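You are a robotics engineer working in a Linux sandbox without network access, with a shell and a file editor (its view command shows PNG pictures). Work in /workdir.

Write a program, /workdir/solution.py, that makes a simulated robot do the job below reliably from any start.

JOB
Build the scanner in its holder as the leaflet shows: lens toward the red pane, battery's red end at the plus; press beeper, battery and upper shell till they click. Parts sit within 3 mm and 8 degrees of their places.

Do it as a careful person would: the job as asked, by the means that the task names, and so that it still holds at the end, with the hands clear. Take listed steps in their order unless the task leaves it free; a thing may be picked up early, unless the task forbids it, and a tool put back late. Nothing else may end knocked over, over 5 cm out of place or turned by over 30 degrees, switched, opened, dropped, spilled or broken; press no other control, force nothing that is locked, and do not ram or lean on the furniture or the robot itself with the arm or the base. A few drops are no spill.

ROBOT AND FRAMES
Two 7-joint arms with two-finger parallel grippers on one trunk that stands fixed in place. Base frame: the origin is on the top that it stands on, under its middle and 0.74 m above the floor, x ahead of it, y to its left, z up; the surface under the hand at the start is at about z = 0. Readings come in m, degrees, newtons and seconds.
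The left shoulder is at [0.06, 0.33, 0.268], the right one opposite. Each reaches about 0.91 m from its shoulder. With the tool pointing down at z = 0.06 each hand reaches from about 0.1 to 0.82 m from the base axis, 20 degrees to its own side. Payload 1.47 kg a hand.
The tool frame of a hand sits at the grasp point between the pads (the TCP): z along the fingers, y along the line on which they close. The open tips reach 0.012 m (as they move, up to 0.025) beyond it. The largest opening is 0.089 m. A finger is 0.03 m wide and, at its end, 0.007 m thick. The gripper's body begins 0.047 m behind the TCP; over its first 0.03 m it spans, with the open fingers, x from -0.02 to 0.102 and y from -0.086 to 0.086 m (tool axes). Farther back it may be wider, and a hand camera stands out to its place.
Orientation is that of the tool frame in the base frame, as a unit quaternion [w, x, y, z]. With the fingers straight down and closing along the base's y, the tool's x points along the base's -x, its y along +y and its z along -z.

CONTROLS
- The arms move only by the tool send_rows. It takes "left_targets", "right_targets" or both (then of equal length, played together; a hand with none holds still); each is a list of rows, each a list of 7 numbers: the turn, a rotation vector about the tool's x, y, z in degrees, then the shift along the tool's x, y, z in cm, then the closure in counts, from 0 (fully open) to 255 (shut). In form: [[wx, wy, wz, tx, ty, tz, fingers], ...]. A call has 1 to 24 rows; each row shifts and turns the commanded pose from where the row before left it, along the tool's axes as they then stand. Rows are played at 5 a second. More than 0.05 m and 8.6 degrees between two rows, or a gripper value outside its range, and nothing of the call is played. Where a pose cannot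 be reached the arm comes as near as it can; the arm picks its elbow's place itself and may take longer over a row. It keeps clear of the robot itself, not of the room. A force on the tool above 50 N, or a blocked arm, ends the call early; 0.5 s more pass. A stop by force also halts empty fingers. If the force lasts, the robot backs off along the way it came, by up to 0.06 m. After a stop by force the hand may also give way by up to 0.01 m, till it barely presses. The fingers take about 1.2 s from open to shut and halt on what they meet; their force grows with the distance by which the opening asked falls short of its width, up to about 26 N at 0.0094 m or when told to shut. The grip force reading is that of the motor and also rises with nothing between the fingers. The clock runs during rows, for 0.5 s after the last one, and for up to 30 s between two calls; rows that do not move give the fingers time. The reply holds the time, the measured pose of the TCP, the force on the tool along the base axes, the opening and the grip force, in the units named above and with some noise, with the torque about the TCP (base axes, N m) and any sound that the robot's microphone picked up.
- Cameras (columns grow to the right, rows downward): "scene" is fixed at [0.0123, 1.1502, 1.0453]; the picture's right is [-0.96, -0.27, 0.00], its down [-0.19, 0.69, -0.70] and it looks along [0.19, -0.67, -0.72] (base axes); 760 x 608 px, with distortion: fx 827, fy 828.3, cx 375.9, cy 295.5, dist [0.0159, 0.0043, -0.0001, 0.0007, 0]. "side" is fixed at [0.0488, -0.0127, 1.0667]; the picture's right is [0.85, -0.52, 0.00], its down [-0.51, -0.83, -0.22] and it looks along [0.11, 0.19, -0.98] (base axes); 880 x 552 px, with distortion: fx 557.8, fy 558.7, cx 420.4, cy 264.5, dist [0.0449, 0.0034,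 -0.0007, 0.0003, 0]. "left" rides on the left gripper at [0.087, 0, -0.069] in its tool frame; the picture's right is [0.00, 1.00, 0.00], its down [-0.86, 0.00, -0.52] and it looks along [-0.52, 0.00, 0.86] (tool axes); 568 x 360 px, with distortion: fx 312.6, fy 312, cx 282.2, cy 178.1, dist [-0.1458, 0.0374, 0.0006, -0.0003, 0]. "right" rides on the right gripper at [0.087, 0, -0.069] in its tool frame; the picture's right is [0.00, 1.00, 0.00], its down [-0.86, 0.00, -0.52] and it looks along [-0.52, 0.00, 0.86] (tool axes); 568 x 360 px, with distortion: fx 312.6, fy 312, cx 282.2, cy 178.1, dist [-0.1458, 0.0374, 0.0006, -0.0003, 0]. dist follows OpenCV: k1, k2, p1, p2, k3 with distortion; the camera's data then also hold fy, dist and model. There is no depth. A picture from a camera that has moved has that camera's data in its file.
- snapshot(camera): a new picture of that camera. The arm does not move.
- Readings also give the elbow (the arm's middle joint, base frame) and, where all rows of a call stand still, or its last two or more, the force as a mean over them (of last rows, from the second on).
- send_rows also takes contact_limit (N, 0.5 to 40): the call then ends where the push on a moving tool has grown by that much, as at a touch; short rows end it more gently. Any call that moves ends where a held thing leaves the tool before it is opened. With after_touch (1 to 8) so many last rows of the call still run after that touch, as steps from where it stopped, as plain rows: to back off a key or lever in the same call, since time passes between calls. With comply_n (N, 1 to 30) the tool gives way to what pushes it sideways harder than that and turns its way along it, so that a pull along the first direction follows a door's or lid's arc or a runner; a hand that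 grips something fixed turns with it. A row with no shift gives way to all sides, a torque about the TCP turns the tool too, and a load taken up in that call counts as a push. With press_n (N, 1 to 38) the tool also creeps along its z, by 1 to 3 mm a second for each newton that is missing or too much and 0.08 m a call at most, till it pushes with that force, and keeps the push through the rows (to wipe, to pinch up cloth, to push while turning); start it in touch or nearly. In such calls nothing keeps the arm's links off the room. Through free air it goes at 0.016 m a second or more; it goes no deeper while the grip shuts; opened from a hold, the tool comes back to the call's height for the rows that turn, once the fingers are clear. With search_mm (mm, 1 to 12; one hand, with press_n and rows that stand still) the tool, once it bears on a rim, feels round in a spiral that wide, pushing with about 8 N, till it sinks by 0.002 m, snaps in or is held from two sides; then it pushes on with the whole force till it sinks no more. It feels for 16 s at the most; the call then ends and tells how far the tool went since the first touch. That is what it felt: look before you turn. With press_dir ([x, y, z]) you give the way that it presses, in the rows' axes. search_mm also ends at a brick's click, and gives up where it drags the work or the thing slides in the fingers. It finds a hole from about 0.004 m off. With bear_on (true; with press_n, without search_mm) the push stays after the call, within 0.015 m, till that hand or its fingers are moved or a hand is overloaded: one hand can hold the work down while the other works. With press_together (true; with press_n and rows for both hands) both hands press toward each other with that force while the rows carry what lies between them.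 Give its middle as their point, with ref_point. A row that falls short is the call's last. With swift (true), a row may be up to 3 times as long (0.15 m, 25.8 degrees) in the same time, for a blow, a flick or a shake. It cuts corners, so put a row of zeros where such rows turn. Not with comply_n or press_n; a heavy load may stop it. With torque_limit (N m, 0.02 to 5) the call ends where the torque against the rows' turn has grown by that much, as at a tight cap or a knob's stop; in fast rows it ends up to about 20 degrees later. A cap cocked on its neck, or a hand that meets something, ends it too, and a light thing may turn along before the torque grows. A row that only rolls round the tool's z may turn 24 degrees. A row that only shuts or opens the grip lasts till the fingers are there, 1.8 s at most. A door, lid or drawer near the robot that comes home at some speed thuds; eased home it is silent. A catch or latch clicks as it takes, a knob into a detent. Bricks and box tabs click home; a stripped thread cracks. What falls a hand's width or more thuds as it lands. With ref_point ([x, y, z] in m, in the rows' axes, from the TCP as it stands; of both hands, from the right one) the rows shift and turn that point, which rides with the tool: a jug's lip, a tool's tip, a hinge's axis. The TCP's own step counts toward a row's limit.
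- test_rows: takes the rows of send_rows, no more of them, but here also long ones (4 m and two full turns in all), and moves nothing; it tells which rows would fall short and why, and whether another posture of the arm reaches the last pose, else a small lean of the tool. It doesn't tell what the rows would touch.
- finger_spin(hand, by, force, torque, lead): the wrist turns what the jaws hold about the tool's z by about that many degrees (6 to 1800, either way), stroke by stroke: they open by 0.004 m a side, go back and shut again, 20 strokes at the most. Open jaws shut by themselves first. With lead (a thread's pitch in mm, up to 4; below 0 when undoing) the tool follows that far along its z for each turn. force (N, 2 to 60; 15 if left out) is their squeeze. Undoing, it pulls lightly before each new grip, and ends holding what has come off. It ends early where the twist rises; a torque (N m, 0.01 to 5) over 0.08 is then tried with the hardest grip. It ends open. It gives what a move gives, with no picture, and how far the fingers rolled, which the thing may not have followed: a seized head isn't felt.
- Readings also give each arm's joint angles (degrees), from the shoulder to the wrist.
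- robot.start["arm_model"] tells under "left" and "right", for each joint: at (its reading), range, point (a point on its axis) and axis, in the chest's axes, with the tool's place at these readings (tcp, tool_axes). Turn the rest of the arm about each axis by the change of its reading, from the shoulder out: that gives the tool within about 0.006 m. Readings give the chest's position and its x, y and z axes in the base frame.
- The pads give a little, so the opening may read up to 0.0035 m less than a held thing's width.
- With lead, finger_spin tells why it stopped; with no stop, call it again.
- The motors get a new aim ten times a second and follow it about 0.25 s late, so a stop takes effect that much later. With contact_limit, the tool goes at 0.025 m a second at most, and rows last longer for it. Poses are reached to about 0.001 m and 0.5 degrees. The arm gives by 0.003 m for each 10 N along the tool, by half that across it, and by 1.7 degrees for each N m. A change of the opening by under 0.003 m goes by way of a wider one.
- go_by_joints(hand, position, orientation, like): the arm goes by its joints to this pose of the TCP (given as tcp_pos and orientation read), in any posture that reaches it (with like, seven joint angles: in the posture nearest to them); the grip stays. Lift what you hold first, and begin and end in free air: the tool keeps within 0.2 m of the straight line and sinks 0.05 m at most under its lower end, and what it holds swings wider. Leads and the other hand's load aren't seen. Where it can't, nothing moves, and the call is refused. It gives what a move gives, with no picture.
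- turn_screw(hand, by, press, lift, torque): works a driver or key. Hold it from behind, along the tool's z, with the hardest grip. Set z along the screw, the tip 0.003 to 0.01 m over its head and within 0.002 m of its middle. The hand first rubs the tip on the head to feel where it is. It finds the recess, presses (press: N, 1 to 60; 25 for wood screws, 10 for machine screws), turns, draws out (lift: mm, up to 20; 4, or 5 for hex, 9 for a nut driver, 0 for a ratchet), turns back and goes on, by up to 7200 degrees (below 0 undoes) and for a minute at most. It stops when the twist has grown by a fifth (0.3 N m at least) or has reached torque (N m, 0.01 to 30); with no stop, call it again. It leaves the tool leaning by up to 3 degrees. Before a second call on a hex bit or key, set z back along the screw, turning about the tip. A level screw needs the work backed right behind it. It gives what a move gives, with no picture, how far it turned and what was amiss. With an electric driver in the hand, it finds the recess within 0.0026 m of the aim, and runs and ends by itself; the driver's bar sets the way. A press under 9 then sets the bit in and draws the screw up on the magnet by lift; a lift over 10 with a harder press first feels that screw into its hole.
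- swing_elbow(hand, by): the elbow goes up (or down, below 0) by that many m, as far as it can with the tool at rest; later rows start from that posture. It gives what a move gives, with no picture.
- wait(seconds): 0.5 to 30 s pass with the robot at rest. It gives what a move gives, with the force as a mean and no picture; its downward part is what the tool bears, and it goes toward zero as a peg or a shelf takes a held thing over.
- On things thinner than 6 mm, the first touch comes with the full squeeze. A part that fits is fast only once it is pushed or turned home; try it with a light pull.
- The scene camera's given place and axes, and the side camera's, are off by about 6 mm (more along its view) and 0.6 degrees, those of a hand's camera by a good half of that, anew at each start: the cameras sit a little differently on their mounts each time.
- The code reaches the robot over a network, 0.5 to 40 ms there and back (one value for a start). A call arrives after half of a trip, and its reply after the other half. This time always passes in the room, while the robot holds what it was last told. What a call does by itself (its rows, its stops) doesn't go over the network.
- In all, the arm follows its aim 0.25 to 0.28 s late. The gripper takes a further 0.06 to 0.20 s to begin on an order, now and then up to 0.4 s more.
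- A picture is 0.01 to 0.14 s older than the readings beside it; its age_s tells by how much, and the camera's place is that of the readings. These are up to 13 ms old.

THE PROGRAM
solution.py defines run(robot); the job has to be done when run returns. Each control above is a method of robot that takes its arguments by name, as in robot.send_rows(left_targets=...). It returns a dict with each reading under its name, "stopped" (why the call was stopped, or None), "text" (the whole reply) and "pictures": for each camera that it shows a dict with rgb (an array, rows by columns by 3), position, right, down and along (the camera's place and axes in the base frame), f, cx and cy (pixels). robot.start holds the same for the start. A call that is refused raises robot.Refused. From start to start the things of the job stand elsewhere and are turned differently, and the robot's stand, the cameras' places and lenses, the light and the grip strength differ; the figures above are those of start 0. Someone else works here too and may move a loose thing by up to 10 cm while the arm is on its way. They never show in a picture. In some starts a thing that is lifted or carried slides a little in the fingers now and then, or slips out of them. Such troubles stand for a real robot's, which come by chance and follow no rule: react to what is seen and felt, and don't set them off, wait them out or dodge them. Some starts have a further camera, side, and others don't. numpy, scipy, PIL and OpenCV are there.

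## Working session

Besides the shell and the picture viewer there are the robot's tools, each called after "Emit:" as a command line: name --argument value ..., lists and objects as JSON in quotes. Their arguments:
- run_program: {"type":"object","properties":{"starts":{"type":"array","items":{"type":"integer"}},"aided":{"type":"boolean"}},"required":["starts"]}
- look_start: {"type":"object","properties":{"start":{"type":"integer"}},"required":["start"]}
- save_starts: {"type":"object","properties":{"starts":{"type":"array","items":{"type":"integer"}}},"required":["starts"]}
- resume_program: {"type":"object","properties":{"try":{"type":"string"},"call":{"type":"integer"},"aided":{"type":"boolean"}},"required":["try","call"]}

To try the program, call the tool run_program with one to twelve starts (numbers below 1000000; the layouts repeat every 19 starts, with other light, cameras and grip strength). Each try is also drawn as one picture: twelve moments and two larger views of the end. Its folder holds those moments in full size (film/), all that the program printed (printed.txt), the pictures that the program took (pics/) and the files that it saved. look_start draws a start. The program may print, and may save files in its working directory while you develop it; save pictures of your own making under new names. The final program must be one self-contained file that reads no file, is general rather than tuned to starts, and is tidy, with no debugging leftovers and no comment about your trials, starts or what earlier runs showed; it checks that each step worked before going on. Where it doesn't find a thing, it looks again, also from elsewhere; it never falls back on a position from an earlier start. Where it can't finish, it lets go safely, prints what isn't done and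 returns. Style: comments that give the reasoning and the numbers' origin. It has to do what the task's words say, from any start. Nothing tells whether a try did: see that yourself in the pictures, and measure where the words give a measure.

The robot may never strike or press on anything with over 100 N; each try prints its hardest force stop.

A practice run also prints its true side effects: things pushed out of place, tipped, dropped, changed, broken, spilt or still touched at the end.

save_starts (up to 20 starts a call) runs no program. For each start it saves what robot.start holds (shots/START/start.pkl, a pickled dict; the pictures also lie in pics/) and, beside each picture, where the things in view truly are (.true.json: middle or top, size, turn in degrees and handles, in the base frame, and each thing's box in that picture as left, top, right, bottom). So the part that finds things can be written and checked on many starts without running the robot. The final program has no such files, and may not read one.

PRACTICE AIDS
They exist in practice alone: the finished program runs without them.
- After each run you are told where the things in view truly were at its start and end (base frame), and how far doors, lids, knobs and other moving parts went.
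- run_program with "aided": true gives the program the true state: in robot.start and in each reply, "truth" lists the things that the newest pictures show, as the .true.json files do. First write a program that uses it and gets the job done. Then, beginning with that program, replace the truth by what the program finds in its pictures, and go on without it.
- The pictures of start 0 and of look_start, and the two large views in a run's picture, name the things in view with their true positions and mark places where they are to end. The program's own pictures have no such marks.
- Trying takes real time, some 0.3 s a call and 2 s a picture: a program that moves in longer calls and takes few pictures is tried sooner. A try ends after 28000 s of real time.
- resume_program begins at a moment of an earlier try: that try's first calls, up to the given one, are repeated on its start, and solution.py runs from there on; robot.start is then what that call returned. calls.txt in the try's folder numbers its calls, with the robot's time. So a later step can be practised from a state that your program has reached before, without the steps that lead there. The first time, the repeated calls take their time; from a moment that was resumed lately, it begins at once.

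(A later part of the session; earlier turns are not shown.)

```bash
cd /workdir; cat src/s5_kin.py src/s6_arm.py
```

```text
# -------------------------------------------------------------------------------------------------
# The arms

class Kinematics:
    """Forward and inverse kinematics of one arm, from the robot's own arm model."""

    def __init__(self, model, chest, chest_axes):
        frame = np.array(chest_axes, float).T
        self.at = np.array(model["at"], float)
        self.low, self.high = np.array(model["range"], float).T
        self.points = np.array(model["point"], float) @ frame.T + chest
        self.axes = unit(np.array(model["axis"], float) @ frame.T)
        self.tcp = frame @ np.array(model["tcp"], float) + chest
        self.tool = Rotation.from_matrix(frame @ np.array(model["tool_axes"], float).T).as_matrix()
        self.shoulder = self.points[0]

    def links(self, q):
        """The motion (R, t) of each link away from the model's posture, for a stack of postures."""
        turns = spin(self.axes, np.asarray(q, float) - self.at)
        R, t, out = np.eye(3), np.zeros(3), []
        for j in range(7):
            turn = turns[..., j, :, :]
            t = t + apply(R, self.points[j] - apply(turn, self.points[j]))
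            R = R @ turn
            out.append((R, t))
        return out

    def forward(self, q):
        R, t = self.links(q)[6]
        return apply(R, self.tcp) + t, R @ self.tool

    def inverse(self, p, R, step=5.0):
        """Postures within the joint ranges that reach a pose, one family member per step of joint 7.

        With joint 7 given, the wrist's middle is known. Its distance from the shoulder gives the
        elbow's angle, and the elbow's swing follows from axes 5 and 6 being square to each other.
        """
        a, S, E, W0 = self.axes, self.shoulder, self.points[3], self.points[4]
        q7 = np.arange(self.low[6], self.high[6] + 1e-6, step)
        back = spin(a[6], self.at[6] - q7)
        G = R @ self.tool.T @ back
        W = p + apply(R @ self.tool.T, apply(back, W0 - self.points[6]) + self.points[6] - self.tcp)
        upper, fore = S - E, W0 - E
        lu, lf = np.linalg.norm(upper), np.linalg.norm(fore)
        cosine = (lu ** 2 + lf ** 2 - dot(W - S, W - S)) / (2 * lu * lf)
        now = angle_about(a[3], upper, fore)
        d4 = np.sign(now) * np.degrees(np.arccos(np.clip(cosine, -1, 1))) - now
        R4 = spin(a[3], d4)
        u, v = unit(apply(R4, fore) - upper), unit(W - S)
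        n = unit(np.cross(u, v))
        R0 = spin(n, angle_about(n, u, v))
        f, a6 = apply(R0 @ R4, a[4]), apply(G, a[5])
        C = dot(f, v) * dot(a6, v)
        A, B = dot(f, a6) - C, dot(np.cross(v, f), a6)
        ratio = -C / np.maximum(np.hypot(A, B), 1e-9)
        valid = (abs(cosine) < 1) & (abs(ratio) < 1)
        found = []
        for swing in (1, -1):
            R3 = spin(v, np.degrees(np.arctan2(B, A) + swing * np.arccos(np.clip(ratio, -1, 1)))) @ R0
            rest = np.swapaxes(R3 @ R4, 1, 2) @ G
            d5 = angle_about(a[4], a[5], apply(rest, a[5]))
            d6 = angle_about(a[5], a[4], apply(spin(a[4], -d5) @ rest, a[4]))
            a3 = apply(R3, a[2])
            for sign in (1, -1):
                d2 = sign * np.degrees(np.arccos(np.clip(dot(a[0], a3), -1, 1))) - self.at[1]
                R2 = spin(a[1], d2)
                d1 = angle_about(a[0], apply(R2, a[2]), a3)
                d3 = angle_about(a[2], a[1], apply(np.swapaxes(spin(a[0], d1) @ R2, 1, 2) @ R3, a[1]))
                q = self.at + np.stack([d1, d2, d3, d4, d5, d6, q7 - self.at[6]], 1)
                middle = (self.low + self.high) / 2
                q = middle + wrap(q - middle)
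                found.append(q[valid & np.all((q >= self.low) & (q <= self.high), 1)])
        return np.vstack(found)


FINGERS_DOWN = np.diag([-1.0, 1.0, -1.0])
# The gripper, measured: its opening (mm) at each closure, and how far the tips then reach beyond
# the TCP, from touching the table.
COUNTS = (250, 225, 210, 190, 170, 150, 100, 0)
OPENINGS = (1.7, 10.4, 15.9, 22.7, 29.8, 36.8, 54.0, 88.8)
TIP_REACH = (24.7, 25.0, 25.2, 25.3, 25.1, 24.6, 22.5, 12.5)
OPEN, SHUT = 0.0888, 255
TRAVEL_HEIGHT = 0.125  # of the TCP: a held part then clears the finished scanner by 4 cm
# Balls that wrap the gripper: x, y, z in the tool frame and radius. The last three stand for the
# camera, its bracket and the box opposite it.
HAND_BALLS = np.array([(0, 0, -0.20, 0.042), (0, 0, -0.155, 0.042), (0, 0.02, -0.11, 0.04),
                       (0, -0.02, -0.11, 0.04), (0, 0.03, -0.07, 0.026), (0, -0.03, -0.07, 0.026),
                       (0.09, 0, -0.078, 0.024), (0.058, 0, -0.11, 0.02), (-0.052, 0, -0.11, 0.028)])
# The same for the robot's own stand at the base origin: foot, bracket and the pole that leans back.
STAND_BALLS = np.array([(0, 0, 0.02, 0.045), (0, 0, 0.06, 0.04)]
                       + [(x, 0, 0.095, 0.028) for x in (0.035, 0, -0.04, -0.07)]
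                       + [(-0.01 - 0.2 * (z - 0.1), 0, z, 0.018) for z in np.arange(0.13, 0.9, 0.03)])
STILL = np.zeros(6)


class Dropped(Failed):
    """The held part has left the fingers."""


def tip_reach(width):
    return float(np.interp(width / MM, OPENINGS, TIP_REACH)) * MM


def hand_pose(position, heading, lean=0.0):
    """Fingers down with the camera's side toward heading; lean swings the camera up and over."""
    return Pose(spin(UP, heading - 180) @ spin([0, 1, 0], lean) @ FINGERS_DOWN, position)


def finger_boxes(width):
    """(low, high) corners, in the tool frame, of boxes that wrap both fingers: pad, rib and linkage."""
    tip = tip_reach(width) / MM
    spans = [(15.5, 0, 7.5, 0, 45), (15, 0, 14, 15, 50), (20, 2, 24, 32, 70), (20, 10, 50, 47, 70)]
    return [(np.array([(-x, y0, tip - z1), (x, y1, tip - z0)]) * MM + (0, width / 2, 0)) * (1, side, 1)
            for x, y0, y1, z0, z1 in spans for side in (1, -1)]


def box_points(box, counts):
    return np.stack(np.meshgrid(*map(np.linspace, *box, counts)), -1).reshape(-1, 3)


def hand_gap(relief, pose, width):
    """How far fingers and gripper stay above the things on the table."""
    fingers = np.vstack([box_points(box, (17, 6, 8)) for box in finger_boxes(width)])
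    bottoms = [pose(ball[:3]) + ball[3] * np.c_[circle(0, 0, 0.6, 8), np.full(8, -1.0)] for ball in HAND_BALLS]
    return relief.gap(np.vstack([pose(fingers), *bottoms]))


class Arm:
    """One arm. rest is its posture while the other works; load is the part in its fingers."""

    def __init__(self, cell, name):
        start = cell.reading
        self.cell, self.name, self.mount = cell, name, Mount()
        self.kin = kin = Kinematics(start["arm_model"][name], np.array(start["chest position"]), start["chest axes"])
        self.side = np.sign(kin.shoulder[1])
        self.closure, self.rest, self.load = 0, self.q, None
        self.hand_in_camera = View(start["pictures"][name], self.mount).given.inv() * self.pose
        S, E, W, a = kin.shoulder, kin.points[3], kin.points[4], kin.axes
        upper, fore = unit(kin.points[2] - S), a[4] * np.sign(a[4] @ (E - W))
        # (link, middle, radius) of the balls that wrap the arm, sized from the pictures:
        # 0-5 column and shoulder, 6-10 upper arm and elbow, 11-14 forearm, 15-17 wrist.
        self.balls = [(0, S - UP * d, 0.05) for d in (0.07, 0.12, 0.17, 0.22)]
        self.balls += [(0, S + a[1] * d, 0.055) for d in (-0.045, 0.045)]
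        self.balls += [(1, S + upper * d, 0.05) for d in (0.08, 0.15, 0.22)]
        self.balls += [(2, E + a[3] * d, 0.055) for d in (-0.04, 0.04)]
        self.balls += [(4, W + fore * d, 0.05) for d in (0.28, 0.21, 0.14, 0.07)]
        self.balls += [(5, W + a[5] * d, 0.045) for d in (-0.025, 0.025)]
        self.balls += [(6, kin.tcp - kin.tool[:, 2] * 0.25, 0.045)]

    def read(self, what):
        return self.cell.reading[f"{self.name}_{what}"]

    @property
    def q(self):
        return np.array(self.read("joint angles"), float)

    @property
    def pose(self):
        w, x, y, z = self.read("orientation")
        return Pose(Rotation.from_quat([x, y, z, w]).as_matrix(), self.read("tcp_pos"))

    @property
    def width(self):
        return self.read("width")

    @property
    def other(self):
        return next(arm for arm in self.cell.arms if arm is not self)

    # Planning

    def body(self, q, width=OPEN):
        """Middles and radii of the balls round arm (0-17), hand (18-26) and fingers (27-30)."""
        links = self.kin.links(q)
        arm = [apply(links[k][0], c) + links[k][1] for k, c, _ in self.balls]
        fingers = [(0, s * (width / 2 + out), z, r) for out, z, r in ((0.017, -0.04, 0.024), (0.0, 0.005, 0.018))
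                   for s in (1, -1)]
        hand = np.vstack([HAND_BALLS, fingers])
        R, t = links[6]
        tool = [apply(R, self.kin.tool @ c + self.kin.tcp) + t for c in hand[:, :3]]
        return np.stack(arm + tool, -2), np.r_[[r for _, _, r in self.balls], hand[:, 3]]

    def clearance(self, q, width):
        """The least gap to the room, the stand, the resting other arm and itself, for each posture."""
        c, r = self.body(q, width)
        other, other_radii = self.other.body(self.other.rest)

        def gap(own, middles, radii):
            return np.linalg.norm(c[:, own, None] - middles, axis=-1) - r[own, None] - radii

        # The robot refuses to come nearer to itself than 38 mm (other arm) and 24 mm (own column) by
        # these balls, as test_rows shows; to the camera and the fingers it allows a little less.
        moving, wrist, hand = slice(6, None), slice(15, None), slice(18, None)
        spared = np.r_[np.zeros(24), np.full(3, 0.018), np.full(4, 0.008)]
        gaps = [gap(moving, other, other_radii + 0.038) + spared[moving, None],
                gap(moving, STAND_BALLS[:, :3], STAND_BALLS[:, 3]),
                gap(wrist, c[:, None, :8], r[:8] + 0.024) + spared[wrist, None],
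                gap(hand, c[:, None, 11:13], r[11:13]),
                c[:, 6:18, 2] - r[6:18] - 0.03,
                c[:, 18:27, 2] - r[18:27] - 0.004,
                self.cell.table.distance(c[:, moving]) - r[moving]]
        return np.min([g.reshape(len(c), -1).min(1) for g in gaps], 0)

    def strain(self, q):
        """How poor a posture is for straight moves: near a joint's end, or near a singular one."""
        spare = np.minimum(q - self.kin.low, self.kin.high - q)
        cost = (np.clip(1 - spare / (30, 30, 30, 14, 20, 20, 30), 0, 1) ** 2).sum(1) * 6
        cost += 6 * np.clip(1 - abs(q[:, 5]) / 28, 0, 1) ** 2 + 3 * np.clip(1 - q[:, 3] / 45, 0, 1) ** 2
        return cost + (q[:, 2] / 70) ** 2  # a swung elbow is kept for places that need it

    def postures(self, pose, width):
        """The clear postures for a pose and their costs."""
        q = self.kin.inverse(pose.t, pose.R)
        q = q[(abs(q[:, 2]) < 120) & (q[:, 5] > 10)]
        if not len(q):
            return q, np.zeros(0)
        room = self.clearance(q, width)
        cost = self.strain(q) + 2 * np.clip(1 - room / 0.03, 0, 1) ** 2
        return q[room > 0.004], cost[room > 0.004]

    def plan(self, poses, width=OPEN):
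        """The cost and the first posture of the best way through poses that follow each other closely."""
        q, cost = self.postures(poses[-1], width)
        for pose in poses[-2::-1]:
            if len(q):
                before, own = self.postures(pose, width)
                jump = abs(before[:, None] - q).max(2)
                q, cost = before, own + np.where(jump < 50, cost + (jump / 50) ** 2, np.inf).min(1)
        if not np.isfinite(cost).any():
            return np.inf, None
        return cost.min() / len(poses), q[cost.argmin()]

    def is_clear(self, a, b):
        """Whether the straight way between two postures keeps off everything."""
        q = np.linspace(a, b, int(abs(b - a).max() / 4) + 3)
        room, height = self.clearance(q, self.width), self.kin.forward(q)[0][:, 2]
        # Ends that are tight themselves may be left and reached as tightly.
        inward = np.minimum(np.linalg.norm(q - a, axis=1), np.linalg.norm(q - b, axis=1))
        need = np.minimum(min(room[0], room[-1]) - 0.003 + inward * 0.0005, 0.02)
        return bool(np.all(room >= need) and height.min() >= min(height[0], height[-1], TRAVEL_HEIGHT) - 0.012)

    def route(self, goal):
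        """Postures that lead to the goal: straight if that is clear, else by random detours."""
        start = self.q
        if self.is_clear(start, goal):
            return [goal]
        spread = np.maximum(abs(goal - start) * 0.3, (25, 20, 15, 25, 20, 25, 30))
        vias = (start + goal) / 2 + self.cell.random.normal(size=(400, 7)) * spread
        vias = vias[np.all((vias > self.kin.low + 5) & (vias < self.kin.high - 5), 1)]
        vias = vias[(self.clearance(vias, self.width) > 0.03) & (self.kin.forward(vias)[0][:, 2] > TRAVEL_HEIGHT)]
        vias = sorted(vias, key=lambda v: np.linalg.norm(v - start) + np.linalg.norm(v - goal))
        outward, inward = [], []
        for via in vias[:150]:
            out, back = self.is_clear(start, via), self.is_clear(via, goal)
            if out and back:
                return [via, goal]
            outward += [via] * out
            inward += [via] * back
        for a in outward[:12]:
            for b in inward[:12]:
                if self.is_clear(a, b):
                    return [a, b, goal]
        raise Failed(f"the {self.name} arm finds no clear way")

    # Moving

    def call(self, control, **arguments):
        """Send a control; returns why it stopped early, if it did."""
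        stopped = self.cell.call(control, **arguments)["stopped"] or ""
        if self.load and "left the tool" in stopped:
            self.cell.call("wait", seconds=1.5)  # the fingers close if they really are empty
        if self.load and self.width < 2.5 * MM:
            part, self.load = self.load.part, None
            raise Dropped(f"the {part.name} slipped out of the fingers")
        return stopped

    def go_by_joints(self, q, pose=None):
        """One joint move, split where the tool would swing wide, so the robot takes it as planned."""
        way = self.kin.forward(np.linspace(self.q, q, 9))[0]
        if np.linalg.norm(way - np.linspace(way[0], way[-1], 9), axis=1).max() > 0.15:
            self.go_by_joints((self.q + q) / 2)
            return self.go_by_joints(q, pose)
        pose = pose or Pose(*self.kin.forward(q)[::-1])
        x, y, z, w = Rotation.from_matrix(pose.R).as_quat()
        try:
            self.call("go_by_joints", hand=self.name, position=pose.t.tolist(), orientation=[w, x, y, z],
                      like=q.tolist())
        except self.cell.robot.Refused as refusal:
            note("      REFUSED", self.q, q, str(refusal)[:150])
            # Rows can trace the same way; only the elbow is then left to the robot.
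            for p, R in zip(*self.kin.forward(np.linspace(self.q, q, int(abs(q - self.q).max() / 25) + 2)[1:-1])):
                self.move(Pose(R, p), step=0.04, settle=0)
            self.move(pose, step=0.04)
        if self.pose.gap(pose)[0] > 0.01:
            raise Failed(f"the {self.name} arm was stopped on its way")

    def travel(self, pose, q=None):
        """Go to a pose in free air, with the other arm out of the way."""
        if q is None:
            q = self.plan([pose], self.width)[1]
        if q is None:
            raise Failed(f"the {self.name} arm cannot get there")
        self.other.park()
        self.rise()
        for via in self.route(q)[:-1]:
            self.go_by_joints(via)
        self.go_by_joints(q, pose)

    def park(self):
        if not self.is_parked():
            self.rise()
            for via in self.route(self.rest):
                self.go_by_joints(via)
            self.rest = self.q

    def is_parked(self):
        return abs(self.q - self.rest).max() < 10

    def rise(self, height=TRAVEL_HEIGHT):
        if self.pose.t[2] < height - 0.01:
            self.move(self.pose.raised(height - self.pose.t[2]), settle=0)

    def send(self, rows, **options):
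        return self.call("send_rows", **{self.name + "_targets": [[*map(float, row), self.closure] for row in rows]},
                         **options)

    def rows_to(self, start, target, step, most=23):
        """Equal rows along the straight way between two poses."""
        distance, angle = start.gap(target)
        count = int(np.clip(np.ceil(max(distance / step, angle / 7)), 1, most))
        turn = Rotation.from_matrix(start.R.T @ target.R).as_rotvec() / count
        shift = start.R.T @ (target.t - start.t) / count
        return [np.r_[np.degrees(turn), 100 * Rotation.from_rotvec(-k * turn).apply(shift)] for k in range(count)]

    def move(self, target, step=0.025, settle=1):
        """A straight move in free air; settle adds still rows so the arm has arrived on return."""
        for _ in range(3):
            stopped = self.send(self.rows_to(self.pose, target, step) + [STILL] * settle)
            # Leaving a part that was only pressed can count as losing it, which ends the call.
            if "left the tool" not in stopped:
                break
        if self.pose.gap(target)[0] > 0.01:
            raise Failed(f"the {self.name} arm was stopped on its way")

    def align(self, target):
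        """Move, then correct once: the joints' friction leaves up to 1 mm after each move."""
        self.move(target)
        if self.pose.gap(target)[0] > 0.6 * MM:
            self.move(Pose(target.R, (self.pose.t + target.t) / 2))

    def feel(self, target, limit, step=0.0015):
        """Move gently toward a target; tells whether something stopped the hand by that force."""
        return "force" in self.send(self.rows_to(self.pose, target, step), contact_limit=limit)

    def push(self, force):
        """Push straight down till that force is met. The arm gives by 0.3 mm a newton on the way."""
        return self.feel(self.pose.raised(-(4 + 0.35 * force) * MM), force, step=0.001 if force > 14 else 0.0015)

    def set_fingers(self, closure):
        self.closure = int(round(closure))
        self.send([STILL] * 2)

    def open_to(self, width):
        self.load = None
        self.set_fingers(np.interp(width / MM, OPENINGS, COUNTS))

    def look(self):
        """A picture from the hand's camera, with the robot itself masked out."""
        view = View(self.cell.call("snapshot", camera=self.name)["pictures"][self.name], self.mount)
        view.hand = view.given * self.hand_in_camera
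        for box in finger_boxes(self.width):
            view.cover(view.hand(box_points(box, (2, 2, 2))))
        balls = [STAND_BALLS] + [np.c_[arm.body(arm.q)][:18 if arm is self else None] for arm in self.cell.arms]
        for *middle, radius in np.vstack(balls):
            view.cover_ball(middle, radius + 0.004)
        return view


class Cell:
    """The robot with its newest readings, and its table."""

    def __init__(self, robot):
        self.robot, self.reading, self.clicks = robot, dict(robot.start), 0
        self.random = np.random.default_rng(0)
        self.table = Table()
        self.arms = [Arm(self, "left"), Arm(self, "right")]
        # The flanges that hold the arms to the table; they would pass for dark or metal parts.
        flanges = [Prism(circle(*arm.kin.shoulder[:2] / MM, 64), 0, 15) for arm in self.arms]
        self.table.places[Shape(flanges + [Prism(circle(0, 0, 50), 0, 15)], spacing=50)] = Pose()

    def call(self, control, **arguments):
        reply = getattr(self.robot, control)(**arguments)
        self.reading.update(reply)
        self.clicks += any("heard" in line and ("snap" in line or "click" in line) for line in reply["text"].split("\n"))
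        return reply
```

```bash
cd /workdir; cat src/s7_plan.py src/s8_job.py
```

```text
# -------------------------------------------------------------------------------------------------
# Choosing how to take a part

class Grip:
    """A way to hold a part: the tool's pose in the part's frame and the width between the pads."""

    def __init__(self, part, tool, width):
        self.part, self.tool, self.width = part, tool, width
        self.seen = None  # the part's pose in the tool frame as the camera saw it once it was gripped


# One arm's way to a part: its pose, how much wider than it the fingers open, the posture above it.
Reach = namedtuple("Reach", "cost arm grip pose spare q")
# The ways a part can lie: upright, on its four sides and upside down.
RESTS = [Pose(), about_x(90), about_x(-90), about_y(90), about_y(-90), about_x(180)]
# With the fingertips on the table, the camera touches it a little past the first lean and the box
# opposite it past the last. The two differ by 90 degrees, just enough to stand a part up.
LEANS = (0, 15, -15, 30, -35, 45, 55)


def above(pose):
    return pose.raised(TRAVEL_HEIGHT - pose.t[2])


def standing(shape, pose, level=0.0):
    """The pose moved up or down till the shape stands on that level."""
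    return pose.raised(level - pose(shape.corners)[:, 2].min())


def seating_grips(part, lean):
    """The grips with which a part goes into its seat. Leaning fingers go less deep, to keep their
    lower corner off the shell's rim."""
    back = Pose(t=(0, 0, -tip_reach(part.width)))
    return [Grip(part, part.grip * hand_pose(UP * abs(angle) * 0.2 * MM, heading, angle) * back, part.width)
            for heading in (0, 180) for angle in {lean, -lean}]


def pinch(part, axes, poses):
    """The grip with these tool axes that gives the pads most to hold, while the fingertips stay
    0.8 mm off the floor in each of the part's poses. None if there is none."""
    points, centre = part.points @ axes, part.grip.t @ axes
    floors = [(axes.T @ pose.R[2], (part.corners @ pose.R[2]).min() + 0.8 * MM) for pose in poses]
    best = 3.0, None
    for x, z in centre[::2] + grid(np.arange(-20, 21, 2), np.arange(-12, 15, 1)).reshape(-1, 2) * MM:
        if any(x * up[0] + z * up[2] - 15 * MM * abs(up[0]) + centre[1] * up[1] < floor for up, floor in floors):
            continue
        # Only the middle of a pad's width is counted on, and the linkage begins 30 mm up the finger.
        spanned = points[(abs(points[:, 0] - x) < 17 * MM) & (points[:, 2] < z + 1.5 * MM)]
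        held = spanned[(abs(spanned[:, 0] - x) < 14.5 * MM) & (spanned[:, 2] < z)]
        if len(held) and spanned[:, 2].min() > z - 30 * MM:
            low, high = spanned[:, 1].min(), spanned[:, 1].max()
            touch = min(np.sum(held[:, 1] < low + 0.6 * MM), np.sum(held[:, 1] > high - 0.6 * MM))
            merit = touch - 100 * abs(x - centre[0])
            if merit > best[0] and high - low < 0.06:
                tcp = axes @ (x, (low + high) / 2, z - tip_reach(high - low))
                best = merit, Grip(part, Pose(axes, tcp), high - low)
    return best[1]


class Planner:
    """Plans how one part gets from where it lies to its goal."""

    def __init__(self, cell, part, goal):
        self.arms, self.table, self.part, self.goal = cell.arms, cell.table, part, goal
        self.relief = Relief(self.table.others(part), margin=1)
        # Near an arm's own column the elbow cannot fold far enough unless the hand leans a little.
        self.seats = [seat._replace(cost=seat.cost + lean / 8) for lean in (0, 12) for grip in seating_grips(part, lean)
                      for arm in self.arms for seat in self.reach(arm, grip, goal, 4 * MM)]

    @staticmethod
    def reach(arm, grip, pose, spare):
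        hand = pose * grip.tool
        cost, q = arm.plan([above(hand), hand], grip.width + spare)
        return [] if q is None else [Reach(cost, arm, grip, pose, spare, q)]

    def picks(self, arms, grip, pose):
        """The ways to come down on the part with this grip, with the fingers clear of its neighbours."""
        found = []
        for twin in self.part.twins(pose) if pose.tilt < 45 else [pose]:
            for spare in (16 * MM, 10 * MM, 5 * MM):
                if all(hand_gap(self.relief, twin * grip.tool, grip.width + s) > -0.3 * MM for s in (0, spare)):
                    found += [pick for arm in arms for pick in self.reach(arm, grip, twin, spare)]
                    break
        return found

    def direct(self, pose):
        """The best (pick, seat) with one arm and one grip, or None."""
        ways = [(pick, seat) for seat in self.seats if pose.tilt < 45
                for pick in self.picks([seat.arm], seat.grip, pose)]
        # Changing arms costs time, and a narrow opening leaves less room for error.
        return min(ways, default=None,
                   key=lambda way: way[0].cost + way[1].cost + 0.3 * way[0].arm.is_parked() - 100 * way[0].spare)

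    def free_spots(self, near):
        """Spots on the mat with room round them for the part and the fingers, nearest first."""
        spots = np.dstack([grid(np.arange(0.17, 0.48, 0.03), np.arange(-0.36, 0.58, 0.03)), np.zeros((32, 11))])
        spots = spots.reshape(-1, 3)
        radius = np.linalg.norm(self.part.corners[:, :2], axis=1).max()
        room = np.minimum(self.relief.room(spots), self.table.distance(spots) - 0.05) - radius
        spots, room = spots[room > 0.02], room[room > 0.02]
        cost = np.linalg.norm(spots - near, axis=1) + 3 * np.maximum(0.05 - room, 0)
        chosen = []
        for spot in spots[np.argsort(cost)]:
            if all(np.linalg.norm(spot - other) > 0.055 for other in chosen):
                chosen.append(spot)
        return chosen[:8]

    def puts(self, arm, grip, rest, near):
        """Ways to set the gripped part down on free spots, lying that way up."""
        for spot in self.free_spots(near):
            found = []
            for yaw in range(0, 360, 30):
                pose = standing(self.part, Pose.flat(*spot, yaw) * rest)
                if hand_gap(self.relief, pose * grip.tool, grip.width + 0.016) > 0:
                    found += self.reach(arm, grip, pose, 0.016)
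            yield from sorted(found, key=lambda put: put.cost)[:6]

    def relay(self, pose):
        """A (pick, put) that leaves the part better placed: upright and so that it can be seated, or
        on its side if it lies upside down. None if there is none."""
        part, middle = self.part, (pose.t + 2 * self.goal.t) / 3
        rests = RESTS[1:5] if pose.tilt > 135 else RESTS[:1]
        flat = next(axis for axis in pose.R.T[::-1] if abs(axis[2]) < 0.5)
        picks = []
        for lean in LEANS:
            for heading in bearing(flat) + np.arange(0, 360, 90):
                axes = pose.R.T @ hand_pose((0, 0, 0), heading, lean).R
                for rest in rests:
                    x, y, z = (rest.R @ axes)[2]
                    if abs(y) < 0.1 and min(LEANS) - 1 < np.degrees(np.arctan2(x, -z)) < max(LEANS) + 1:
                        grip = pinch(part, axes, [pose, rest])
                        picks += [(pick.cost + abs(lean) / 15 - 100 * pick.spare, pick, rest)
                                  for pick in (self.picks(self.arms, grip, pose) if grip else [])]
        for _, pick, rest in sorted(picks, key=lambda way: way[0])[:12]:
            for put in self.puts(pick.arm, pick.grip, rest, middle):
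                if put.cost < 3 and (rest.tilt > 45 or self.is_handy(put.pose)):
                    return pick, put
        return None

    def is_handy(self, pose):
        """Whether the part can be seated from there with some reach to spare."""
        way = self.direct(pose)
        return way is not None and way[0].cost < 1


# -------------------------------------------------------------------------------------------------
# The job

ATTEMPTS = 8  # for each part
SEATED = 1.3 * MM  # a part whose measured height is within this of its seat's is down
FITS = 0.5  # share of fitting edges: a thing in its right pose gets 0.6 to 0.95, a wrong pose 0.3 or so


class Moved(Failed):
    """A part is not where the plan had it."""


class Job:
    def __init__(self, robot):
        self.cell = Cell(robot)
        self.arms, self.table, self.places = self.cell.arms, self.cell.table, self.cell.table.places
        self.done = []

    # Finding things

    def survey(self):
        """Pictures of the whole table from high above it."""
        views = []
        for stops in (((0.34, 0.45, 0.31, 0),), ((0.46, 0.22, 0.36, 35), (0.33, 0.08, 0.31, 0))):
            for arm in self.arms:
                for x, y, z, lean in stops:
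                    arm.travel(hand_pose((x, arm.side * y, z), 0, lean))
                    views.append(arm.look())
        return views

    def get_bearings(self):
        """Find the leaflet and the holder, calibrate both cameras, then find everything else."""
        for arm in self.arms:
            arm.rise(0.32)  # over the leaflet, wherever it stands
            arm.rest = arm.q
        for arm in self.arms:
            arm.rest = arm.plan([hand_pose((0.26, 0.53 * arm.side, 0.25), 45 * arm.side)])[1]
            arm.park()
        views = self.survey()
        for name, shape in (("leaflet", LEAFLET), ("holder", HOLDER)):
            merit, pose = self.table.sight([Finder(shape)], views) if shape is HOLDER else self.table.sight_leaflet(views)
            note(f"   {name} {merit:.2f} {sp(pose)}")
            if merit < 0.7:
                raise Failed(f"the {name} was not found")
            self.places[shape] = pose
        for arm in self.arms[::-1]:
            self.calibrate(arm)
        self.take_stock(views)

    def calibrate(self, arm):
        """Fit the camera's mount and the holder's pose to views of the holder from all sides."""
        middle, views = self.places[HOLDER]((0.008, 0.005, 0)), []
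        outward = bearing(middle - arm.kin.shoulder)
        for turn, lean in ((-110, 0), (-40, 0), (0, 30), (40, 0), (110, 0)):
            pose = hand_pose(middle + UP * (TRAVEL_HEIGHT + lean * MM / 2), outward + turn, lean) * at(-lean, 0)
            if arm.plan([pose])[1] is not None:
                arm.travel(pose)
                views.append(arm.look())
        holder, share = refine(HOLDER, self.places[HOLDER], views, LEVEL, (16, 12, 8, 5, 3, 2, 1.5, 1.5), calibrate=True)
        note(f"   calibrated {arm.name} {len(views)} {sp(holder)} {share:.2f} {sm(arm.mount)}")
        if share < 0.7 or len(views) < 3:
            raise Failed(f"the {arm.name} camera could not be calibrated on the holder")
        self.places[HOLDER] = holder

    def take_stock(self, views):
        """Note where the loose things are. The plainest come first, so they explain their look-alikes."""
        for shape in (FULL_RACK, UPPER, LOWER, TRIGGER, BOARD, SWITCH, ENGINE, BEEPER):
            merit, pose = self.table.sight([Finder(shape)], views)
            note(f"   stock {getattr(shape, 'name', 'rack'):14} {merit:.2f} {sp(pose)} {versus(shape, pose)}")
            if merit < LIKELY:
                continue
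            if shape is FULL_RACK:
                self.places[RACK] = pose
                self.places.update({part: pose * part.in_rack for part in PARTS if part.in_rack})
            else:
                self.places[shape] = pose

    def search(self, part, around=None):
        """Look for a part: round a spot first, then all over the table; upright first, then fallen."""
        self.places.pop(part, None)
        for look in ([lambda: self.look_round(around)] if around is not None else []) + [self.survey]:
            views = look()
            merit, pose = self.table.sight([Finder(part)], views, on=(HOLDER, RACK))
            note(f"   search {part.name} {merit:.2f} {sp(pose)} {versus(part, pose)}")
            if merit >= LIKELY:
                self.places[part] = pose
                return
        raise Failed(f"the {part.name} was not found")

    def look_round(self, spot):
        """Two pictures, from different sides, that each show 10 cm and more round a spot."""
        arm = min(self.arms, key=lambda a: np.linalg.norm(a.kin.shoulder - spot) + 0.1 * a.is_parked())
        outward, views = bearing(spot - arm.kin.shoulder), []
        for turn in (0, 90, -90, 45, -45, 135, -135, 180):
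            pose = hand_pose((*spot[:2], 0.22), outward + turn, 10)
            if len(views) < 2 and arm.plan([pose])[1] is not None:
                arm.travel(pose)
                views.append(arm.look())
        return views

    # Handling

    def goal(self, part):
        return self.places[HOLDER] * at(0, 0, PLATE_TOP) if part is LOWER else self.places[LOWER] * part.seat

    def confirm(self, pick, expected):
        """Look at the part from the hand above it; returns the picture and the part's pose."""
        part, view = pick.grip.part, pick.arm.look()
        share, pose = self.table.track(part, expected, view)
        note(f"   confirm {share:.2f} {versus(part, pose)}")
        if share < FITS:
            self.search(part, expected.t)
            raise Moved
        pose = min(part.twins(pose), key=lambda twin: twin.gap(expected)[1])
        if part is BEEPER and pose.tilt < 45:
            pose = Pose(expected.R, pose.t)  # it is round, so any heading will do
        self.places[part] = pose
        distance, angle = pose.gap(pick.pose)
        if distance > 8 * MM or angle > 10:
            raise Moved
        return view, pose

    def pick(self, pick):
        """Take a part, looking twice on the way down."""
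        arm, grip, part = pick.arm, copy.copy(pick.grip), pick.grip.part
        arm.travel(above(pick.pose * grip.tool), pick.q)
        first, pose = self.confirm(pick, pick.pose)
        arm.closure = int(np.interp((grip.width + pick.spare) / MM, OPENINGS, COUNTS))
        tips = (pose * grip.tool)(box_points(finger_boxes(grip.width)[0], (2, 2, 2)))[:, 2].min()
        clear = pose(part.corners)[:, 2].max() - tips + 4 * MM
        arm.move((pose * grip.tool).raised(clear + 0.015), settle=3)
        second, pose = self.confirm(pick, pose)
        both = refine(part, pose, [first, second], FLAT, (3, 2, 1.5), self.table.others(part, pose.t))[0]
        pose = Pose(pose.R if part is BEEPER and pose.tilt < 45 else both.R, both.t)
        note(f"   both {versus(part, pose)}")
        target = pose * grip.tool
        arm.align(target.raised(clear))
        if arm.feel(target, 5, step=0.003) and arm.pose.t[2] > target.t[2] + 2 * MM:
            raise Failed(f"the fingers landed on something beside the {part.name}")
        arm.set_fingers(SHUT)
        note(f"   shut {arm.width * 1000:.1f} of {grip.width * 1000:.1f} {(arm.pose.t - target.t) * 1000}")
        if abs(arm.width - grip.width) > 2.5 * MM:
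            raise Failed(f"the fingers did not get a proper hold of the {part.name}")
        # The pads centre and square the part; along and up the pads it stays where it was seen.
        held = grip.tool.inv()
        held.t[::2] = (arm.pose.inv() * pose).t[::2]
        grip.tool, arm.load = held.inv(), grip
        grip.seen, share = refine(part, held, [arm.look().from_hand()], (3, 3, 3, 3, 3, 3), (3, 2, 1.5))
        note(f"   baseline {share:.2f} {sp(held.inv() * grip.seen)}")
        del self.places[part]

    def check_hold(self, arm, view):
        """Follow a part that has slid between the pads, by comparing with its picture at the pick."""
        grip = arm.load
        seen, share = refine(grip.part, grip.seen, [view.from_hand()], (5, 1e-3, 5, 1e-3, 10, 1e-3), (8, 5, 3, 2, 1.5))
        slip = seen.t - grip.seen.t
        note(f"   hold {share:.2f} slip {slip * 1000} turn {angle_about(np.eye(3)[1], grip.seen.R[:, 2], seen.R[:, 2]):.1f} width {arm.width * 1000:.1f} true {true_slip(arm)}")

    def put_down(self, put):
        arm, part = put.arm, put.grip.part
        arm.travel(above(put.pose * put.grip.tool), put.q)
        target = put.pose * arm.load.tool
        arm.move(target.raised(0.015))
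        if not arm.feel(target.raised(-0.004), 3):
            raise Failed(f"the {part.name} did not meet the table")
        self.places[part] = standing(part, Pose(put.pose.R, (arm.pose * arm.load.tool.inv()).t))
        arm.open_to(arm.width + put.spare)
        arm.rise()

    def insert(self, arm, goal):
        """Feel the held part into its seat.

        Camera and arm together are good to about 1 mm, the fits to about half that. So a part that
        lands on a rim is lifted and tried at the likeliest spot that has not failed yet.
        """
        part, tool = arm.load.part, arm.load.tool
        offsets = grid(*[np.arange(-3, 3.01, 0.2)] * 2).reshape(-1, 2) * MM
        belief, bias = np.exp(-0.5 * dot(offsets, offsets) / MM ** 2), np.zeros(2)
        # The fingers land on the shell's rim 4 mm before the battery is down.
        low_enough = 5.5 * MM if part is BATTERY else SEATED

        def off():
            return (goal.inv() * arm.pose * tool.inv()).t

        arm.align(goal.raised(0.015) * tool)
        for probe in range(30):
            aim, now = offsets[belief.argmax()], arm.pose
            top = max(off()[2] + 2.5 * MM, 7.5 * MM) if probe else off()[2]
            over = goal * Pose.flat(*(aim - bias), top, self.cell.random.normal() * 0.2 * (probe > 3)) * tool
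            up = now.raised(top - off()[2])
            arm.send(arm.rows_to(now, up, 0.01) + arm.rows_to(up, over, 0.01) + [STILL]
                     + arm.rows_to(over, over.raised(-top - MM), 0.0015, 20), contact_limit=4)
            landed, heights = off()[:2], [np.inf, off()[2]]
            # Below 8 mm a part is on its lead-in and may be pushed; higher up a push would tilt the lens.
            while low_enough < heights[-1] < min(8 * MM, heights[-2] - 0.35 * MM):
                arm.push(12)
                heights.append(off()[2])
            note(f"   probe {probe} aim {aim * 1000} at {landed * 1000} heights {np.array(heights[1:]) * 1000} clicks {self.cell.clicks}")
            if heights[-1] <= low_enough:
                if part is not BATTERY and len(heights) == 2:
                    arm.push(10)
                    note(f"   home {off() * 1000} clicks {self.cell.clicks}")
                return
            bias += 0.4 * (landed - aim)
            belief *= 1 - 0.8 * np.exp(-0.5 * dot(offsets - landed, offsets - landed) / (0.6 * MM) ** 2)
        raise Failed(f"the {part.name} does not go into its seat")

    def seat(self, seat):
        """Carry the held part over its seat, set it in and let go."""
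        arm, part = seat.arm, seat.grip.part
        arm.travel(above(seat.pose * seat.grip.tool), seat.q)
        arm.move(seat.pose.raised(0.035) * arm.load.tool)
        view = arm.look()
        self.check_hold(arm, view)
        if part is not LOWER:
            self.refit_shell(view, [(part, view.hand * arm.load.tool.inv())])
        self.insert(arm, self.goal(part))
        self.places[part] = self.goal(part)
        arm.open_to(arm.width + 4 * MM)
        arm.move(arm.pose.raised(0.03))

    def refit_shell(self, view, hiding=()):
        """The shell has half a millimetre of play in the holder, so follow it from picture to picture."""
        shell = self.places[LOWER]
        seen, share = refine(LOWER, shell, [view], FLAT, (3, 2, 1.5), self.table.others(LOWER, shell.t) + list(hiding))
        note(f"   shell {share:.2f} {sp(self.goal(LOWER).inv() * seen)}")
        if share >= FITS and seen.gap(shell)[0] < 2 * MM:
            self.places[LOWER] = Pose.flat(*(seen.t + shell.t) / 2, shell.yaw + wrap(seen.yaw - shell.yaw) / 2)

    def press(self, arm, part, clicks):
        """Press a part with the shut fingertips till it has clicked."""
        for spot in part.press:
            if self.cell.clicks > clicks:
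                break
            tip = Pose(arm.pose.R, self.goal(part)(spot) + UP * tip_reach(0))
            arm.closure = COUNTS[0]
            arm.move(tip.raised(0.02), settle=5)
            arm.move(tip.raised(0.008))
            arm.feel(tip.raised(-0.005), 4)
            for force in (10, 16, 24):
                if self.cell.clicks == clicks:
                    arm.push(force)
                    note(f"   press {force} {(arm.pose.t - tip.t) * 1000} clicks {self.cell.clicks}")
            arm.move(tip.raised(0.02))
        if len(part.press) and self.cell.clicks == clicks:
            raise Failed(f"the {part.name} did not click")

    def inspect(self, arm, part):
        """Check by a picture that a part sits as it should."""
        goal = self.goal(part)
        arm.move(arm.pose.raised(0.03))
        view = arm.look()
        seen, share = refine(part, goal, [view], (3, 3, 3, 3, 3, 3), (4, 3, 2, 1.5), self.table.others(part, goal.t))
        note(f"   inspect {share:.2f} {sp(goal.inv() * seen)} true {versus(part, goal)}")
        if part is LOWER:
            self.refit_shell(view)

    def fit(self, part):
        """One attempt to get a part from where it is into its seat."""
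        if part not in self.places:
            self.search(part)
        pose, planner = self.places[part], Planner(self.cell, part, self.goal(part))
        way = planner.direct(pose)
        # A pick at the very end of a joint's range is left to a relay, if there is an easier one.
        relay = planner.relay(pose) if way is None or way[0].cost > 2.5 else None
        if relay is None and way is None:
            raise Failed(f"neither arm can take the {part.name} where it lies")
        if way is None or (relay is not None and relay[0].cost < way[0].cost):
            pick, put = relay
            note(f"   relay {pick.arm.name} {pick.cost:.1f} {sp(pick.pose * pick.grip.tool)} -> {put.cost:.1f} {sp(put.pose)}")
            self.pick(pick)
            self.put_down(put)
            raise Moved
        pick, seat = way
        note(f"   direct {pick.arm.name} {pick.cost:.1f} {seat.cost:.1f} spare {pick.spare}")
        self.pick(pick)
        clicks = self.cell.clicks
        self.seat(seat)
        self.press(seat.arm, part, clicks)
        self.inspect(seat.arm, part)

    def recover(self):
        """Free the hands after a step that went wrong."""
        for arm in self.arms:
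            if arm.load:
                raise Failed("holding")
            if not arm.is_parked() and arm.pose.t[2] < TRAVEL_HEIGHT - 0.01:
                arm.open_to(arm.width + 6 * MM)
                arm.rise()

    def build_in(self, part):
        for _ in range(ATTEMPTS):
            try:
                self.fit(part)
                return self.done.append(part)
            except Moved:
                note("   moved")
            except (Failed, self.cell.robot.Refused) as trouble:
                print(f"Trying again: {trouble}.")
                self.recover()
        raise Failed(f"the {part.name} could not be fitted")

    def build(self):
        self.get_bearings()
        for part in PARTS:
            self.build_in(part)
        for arm in self.arms:
            arm.park()


def run(robot):
    Job(robot).build()
```

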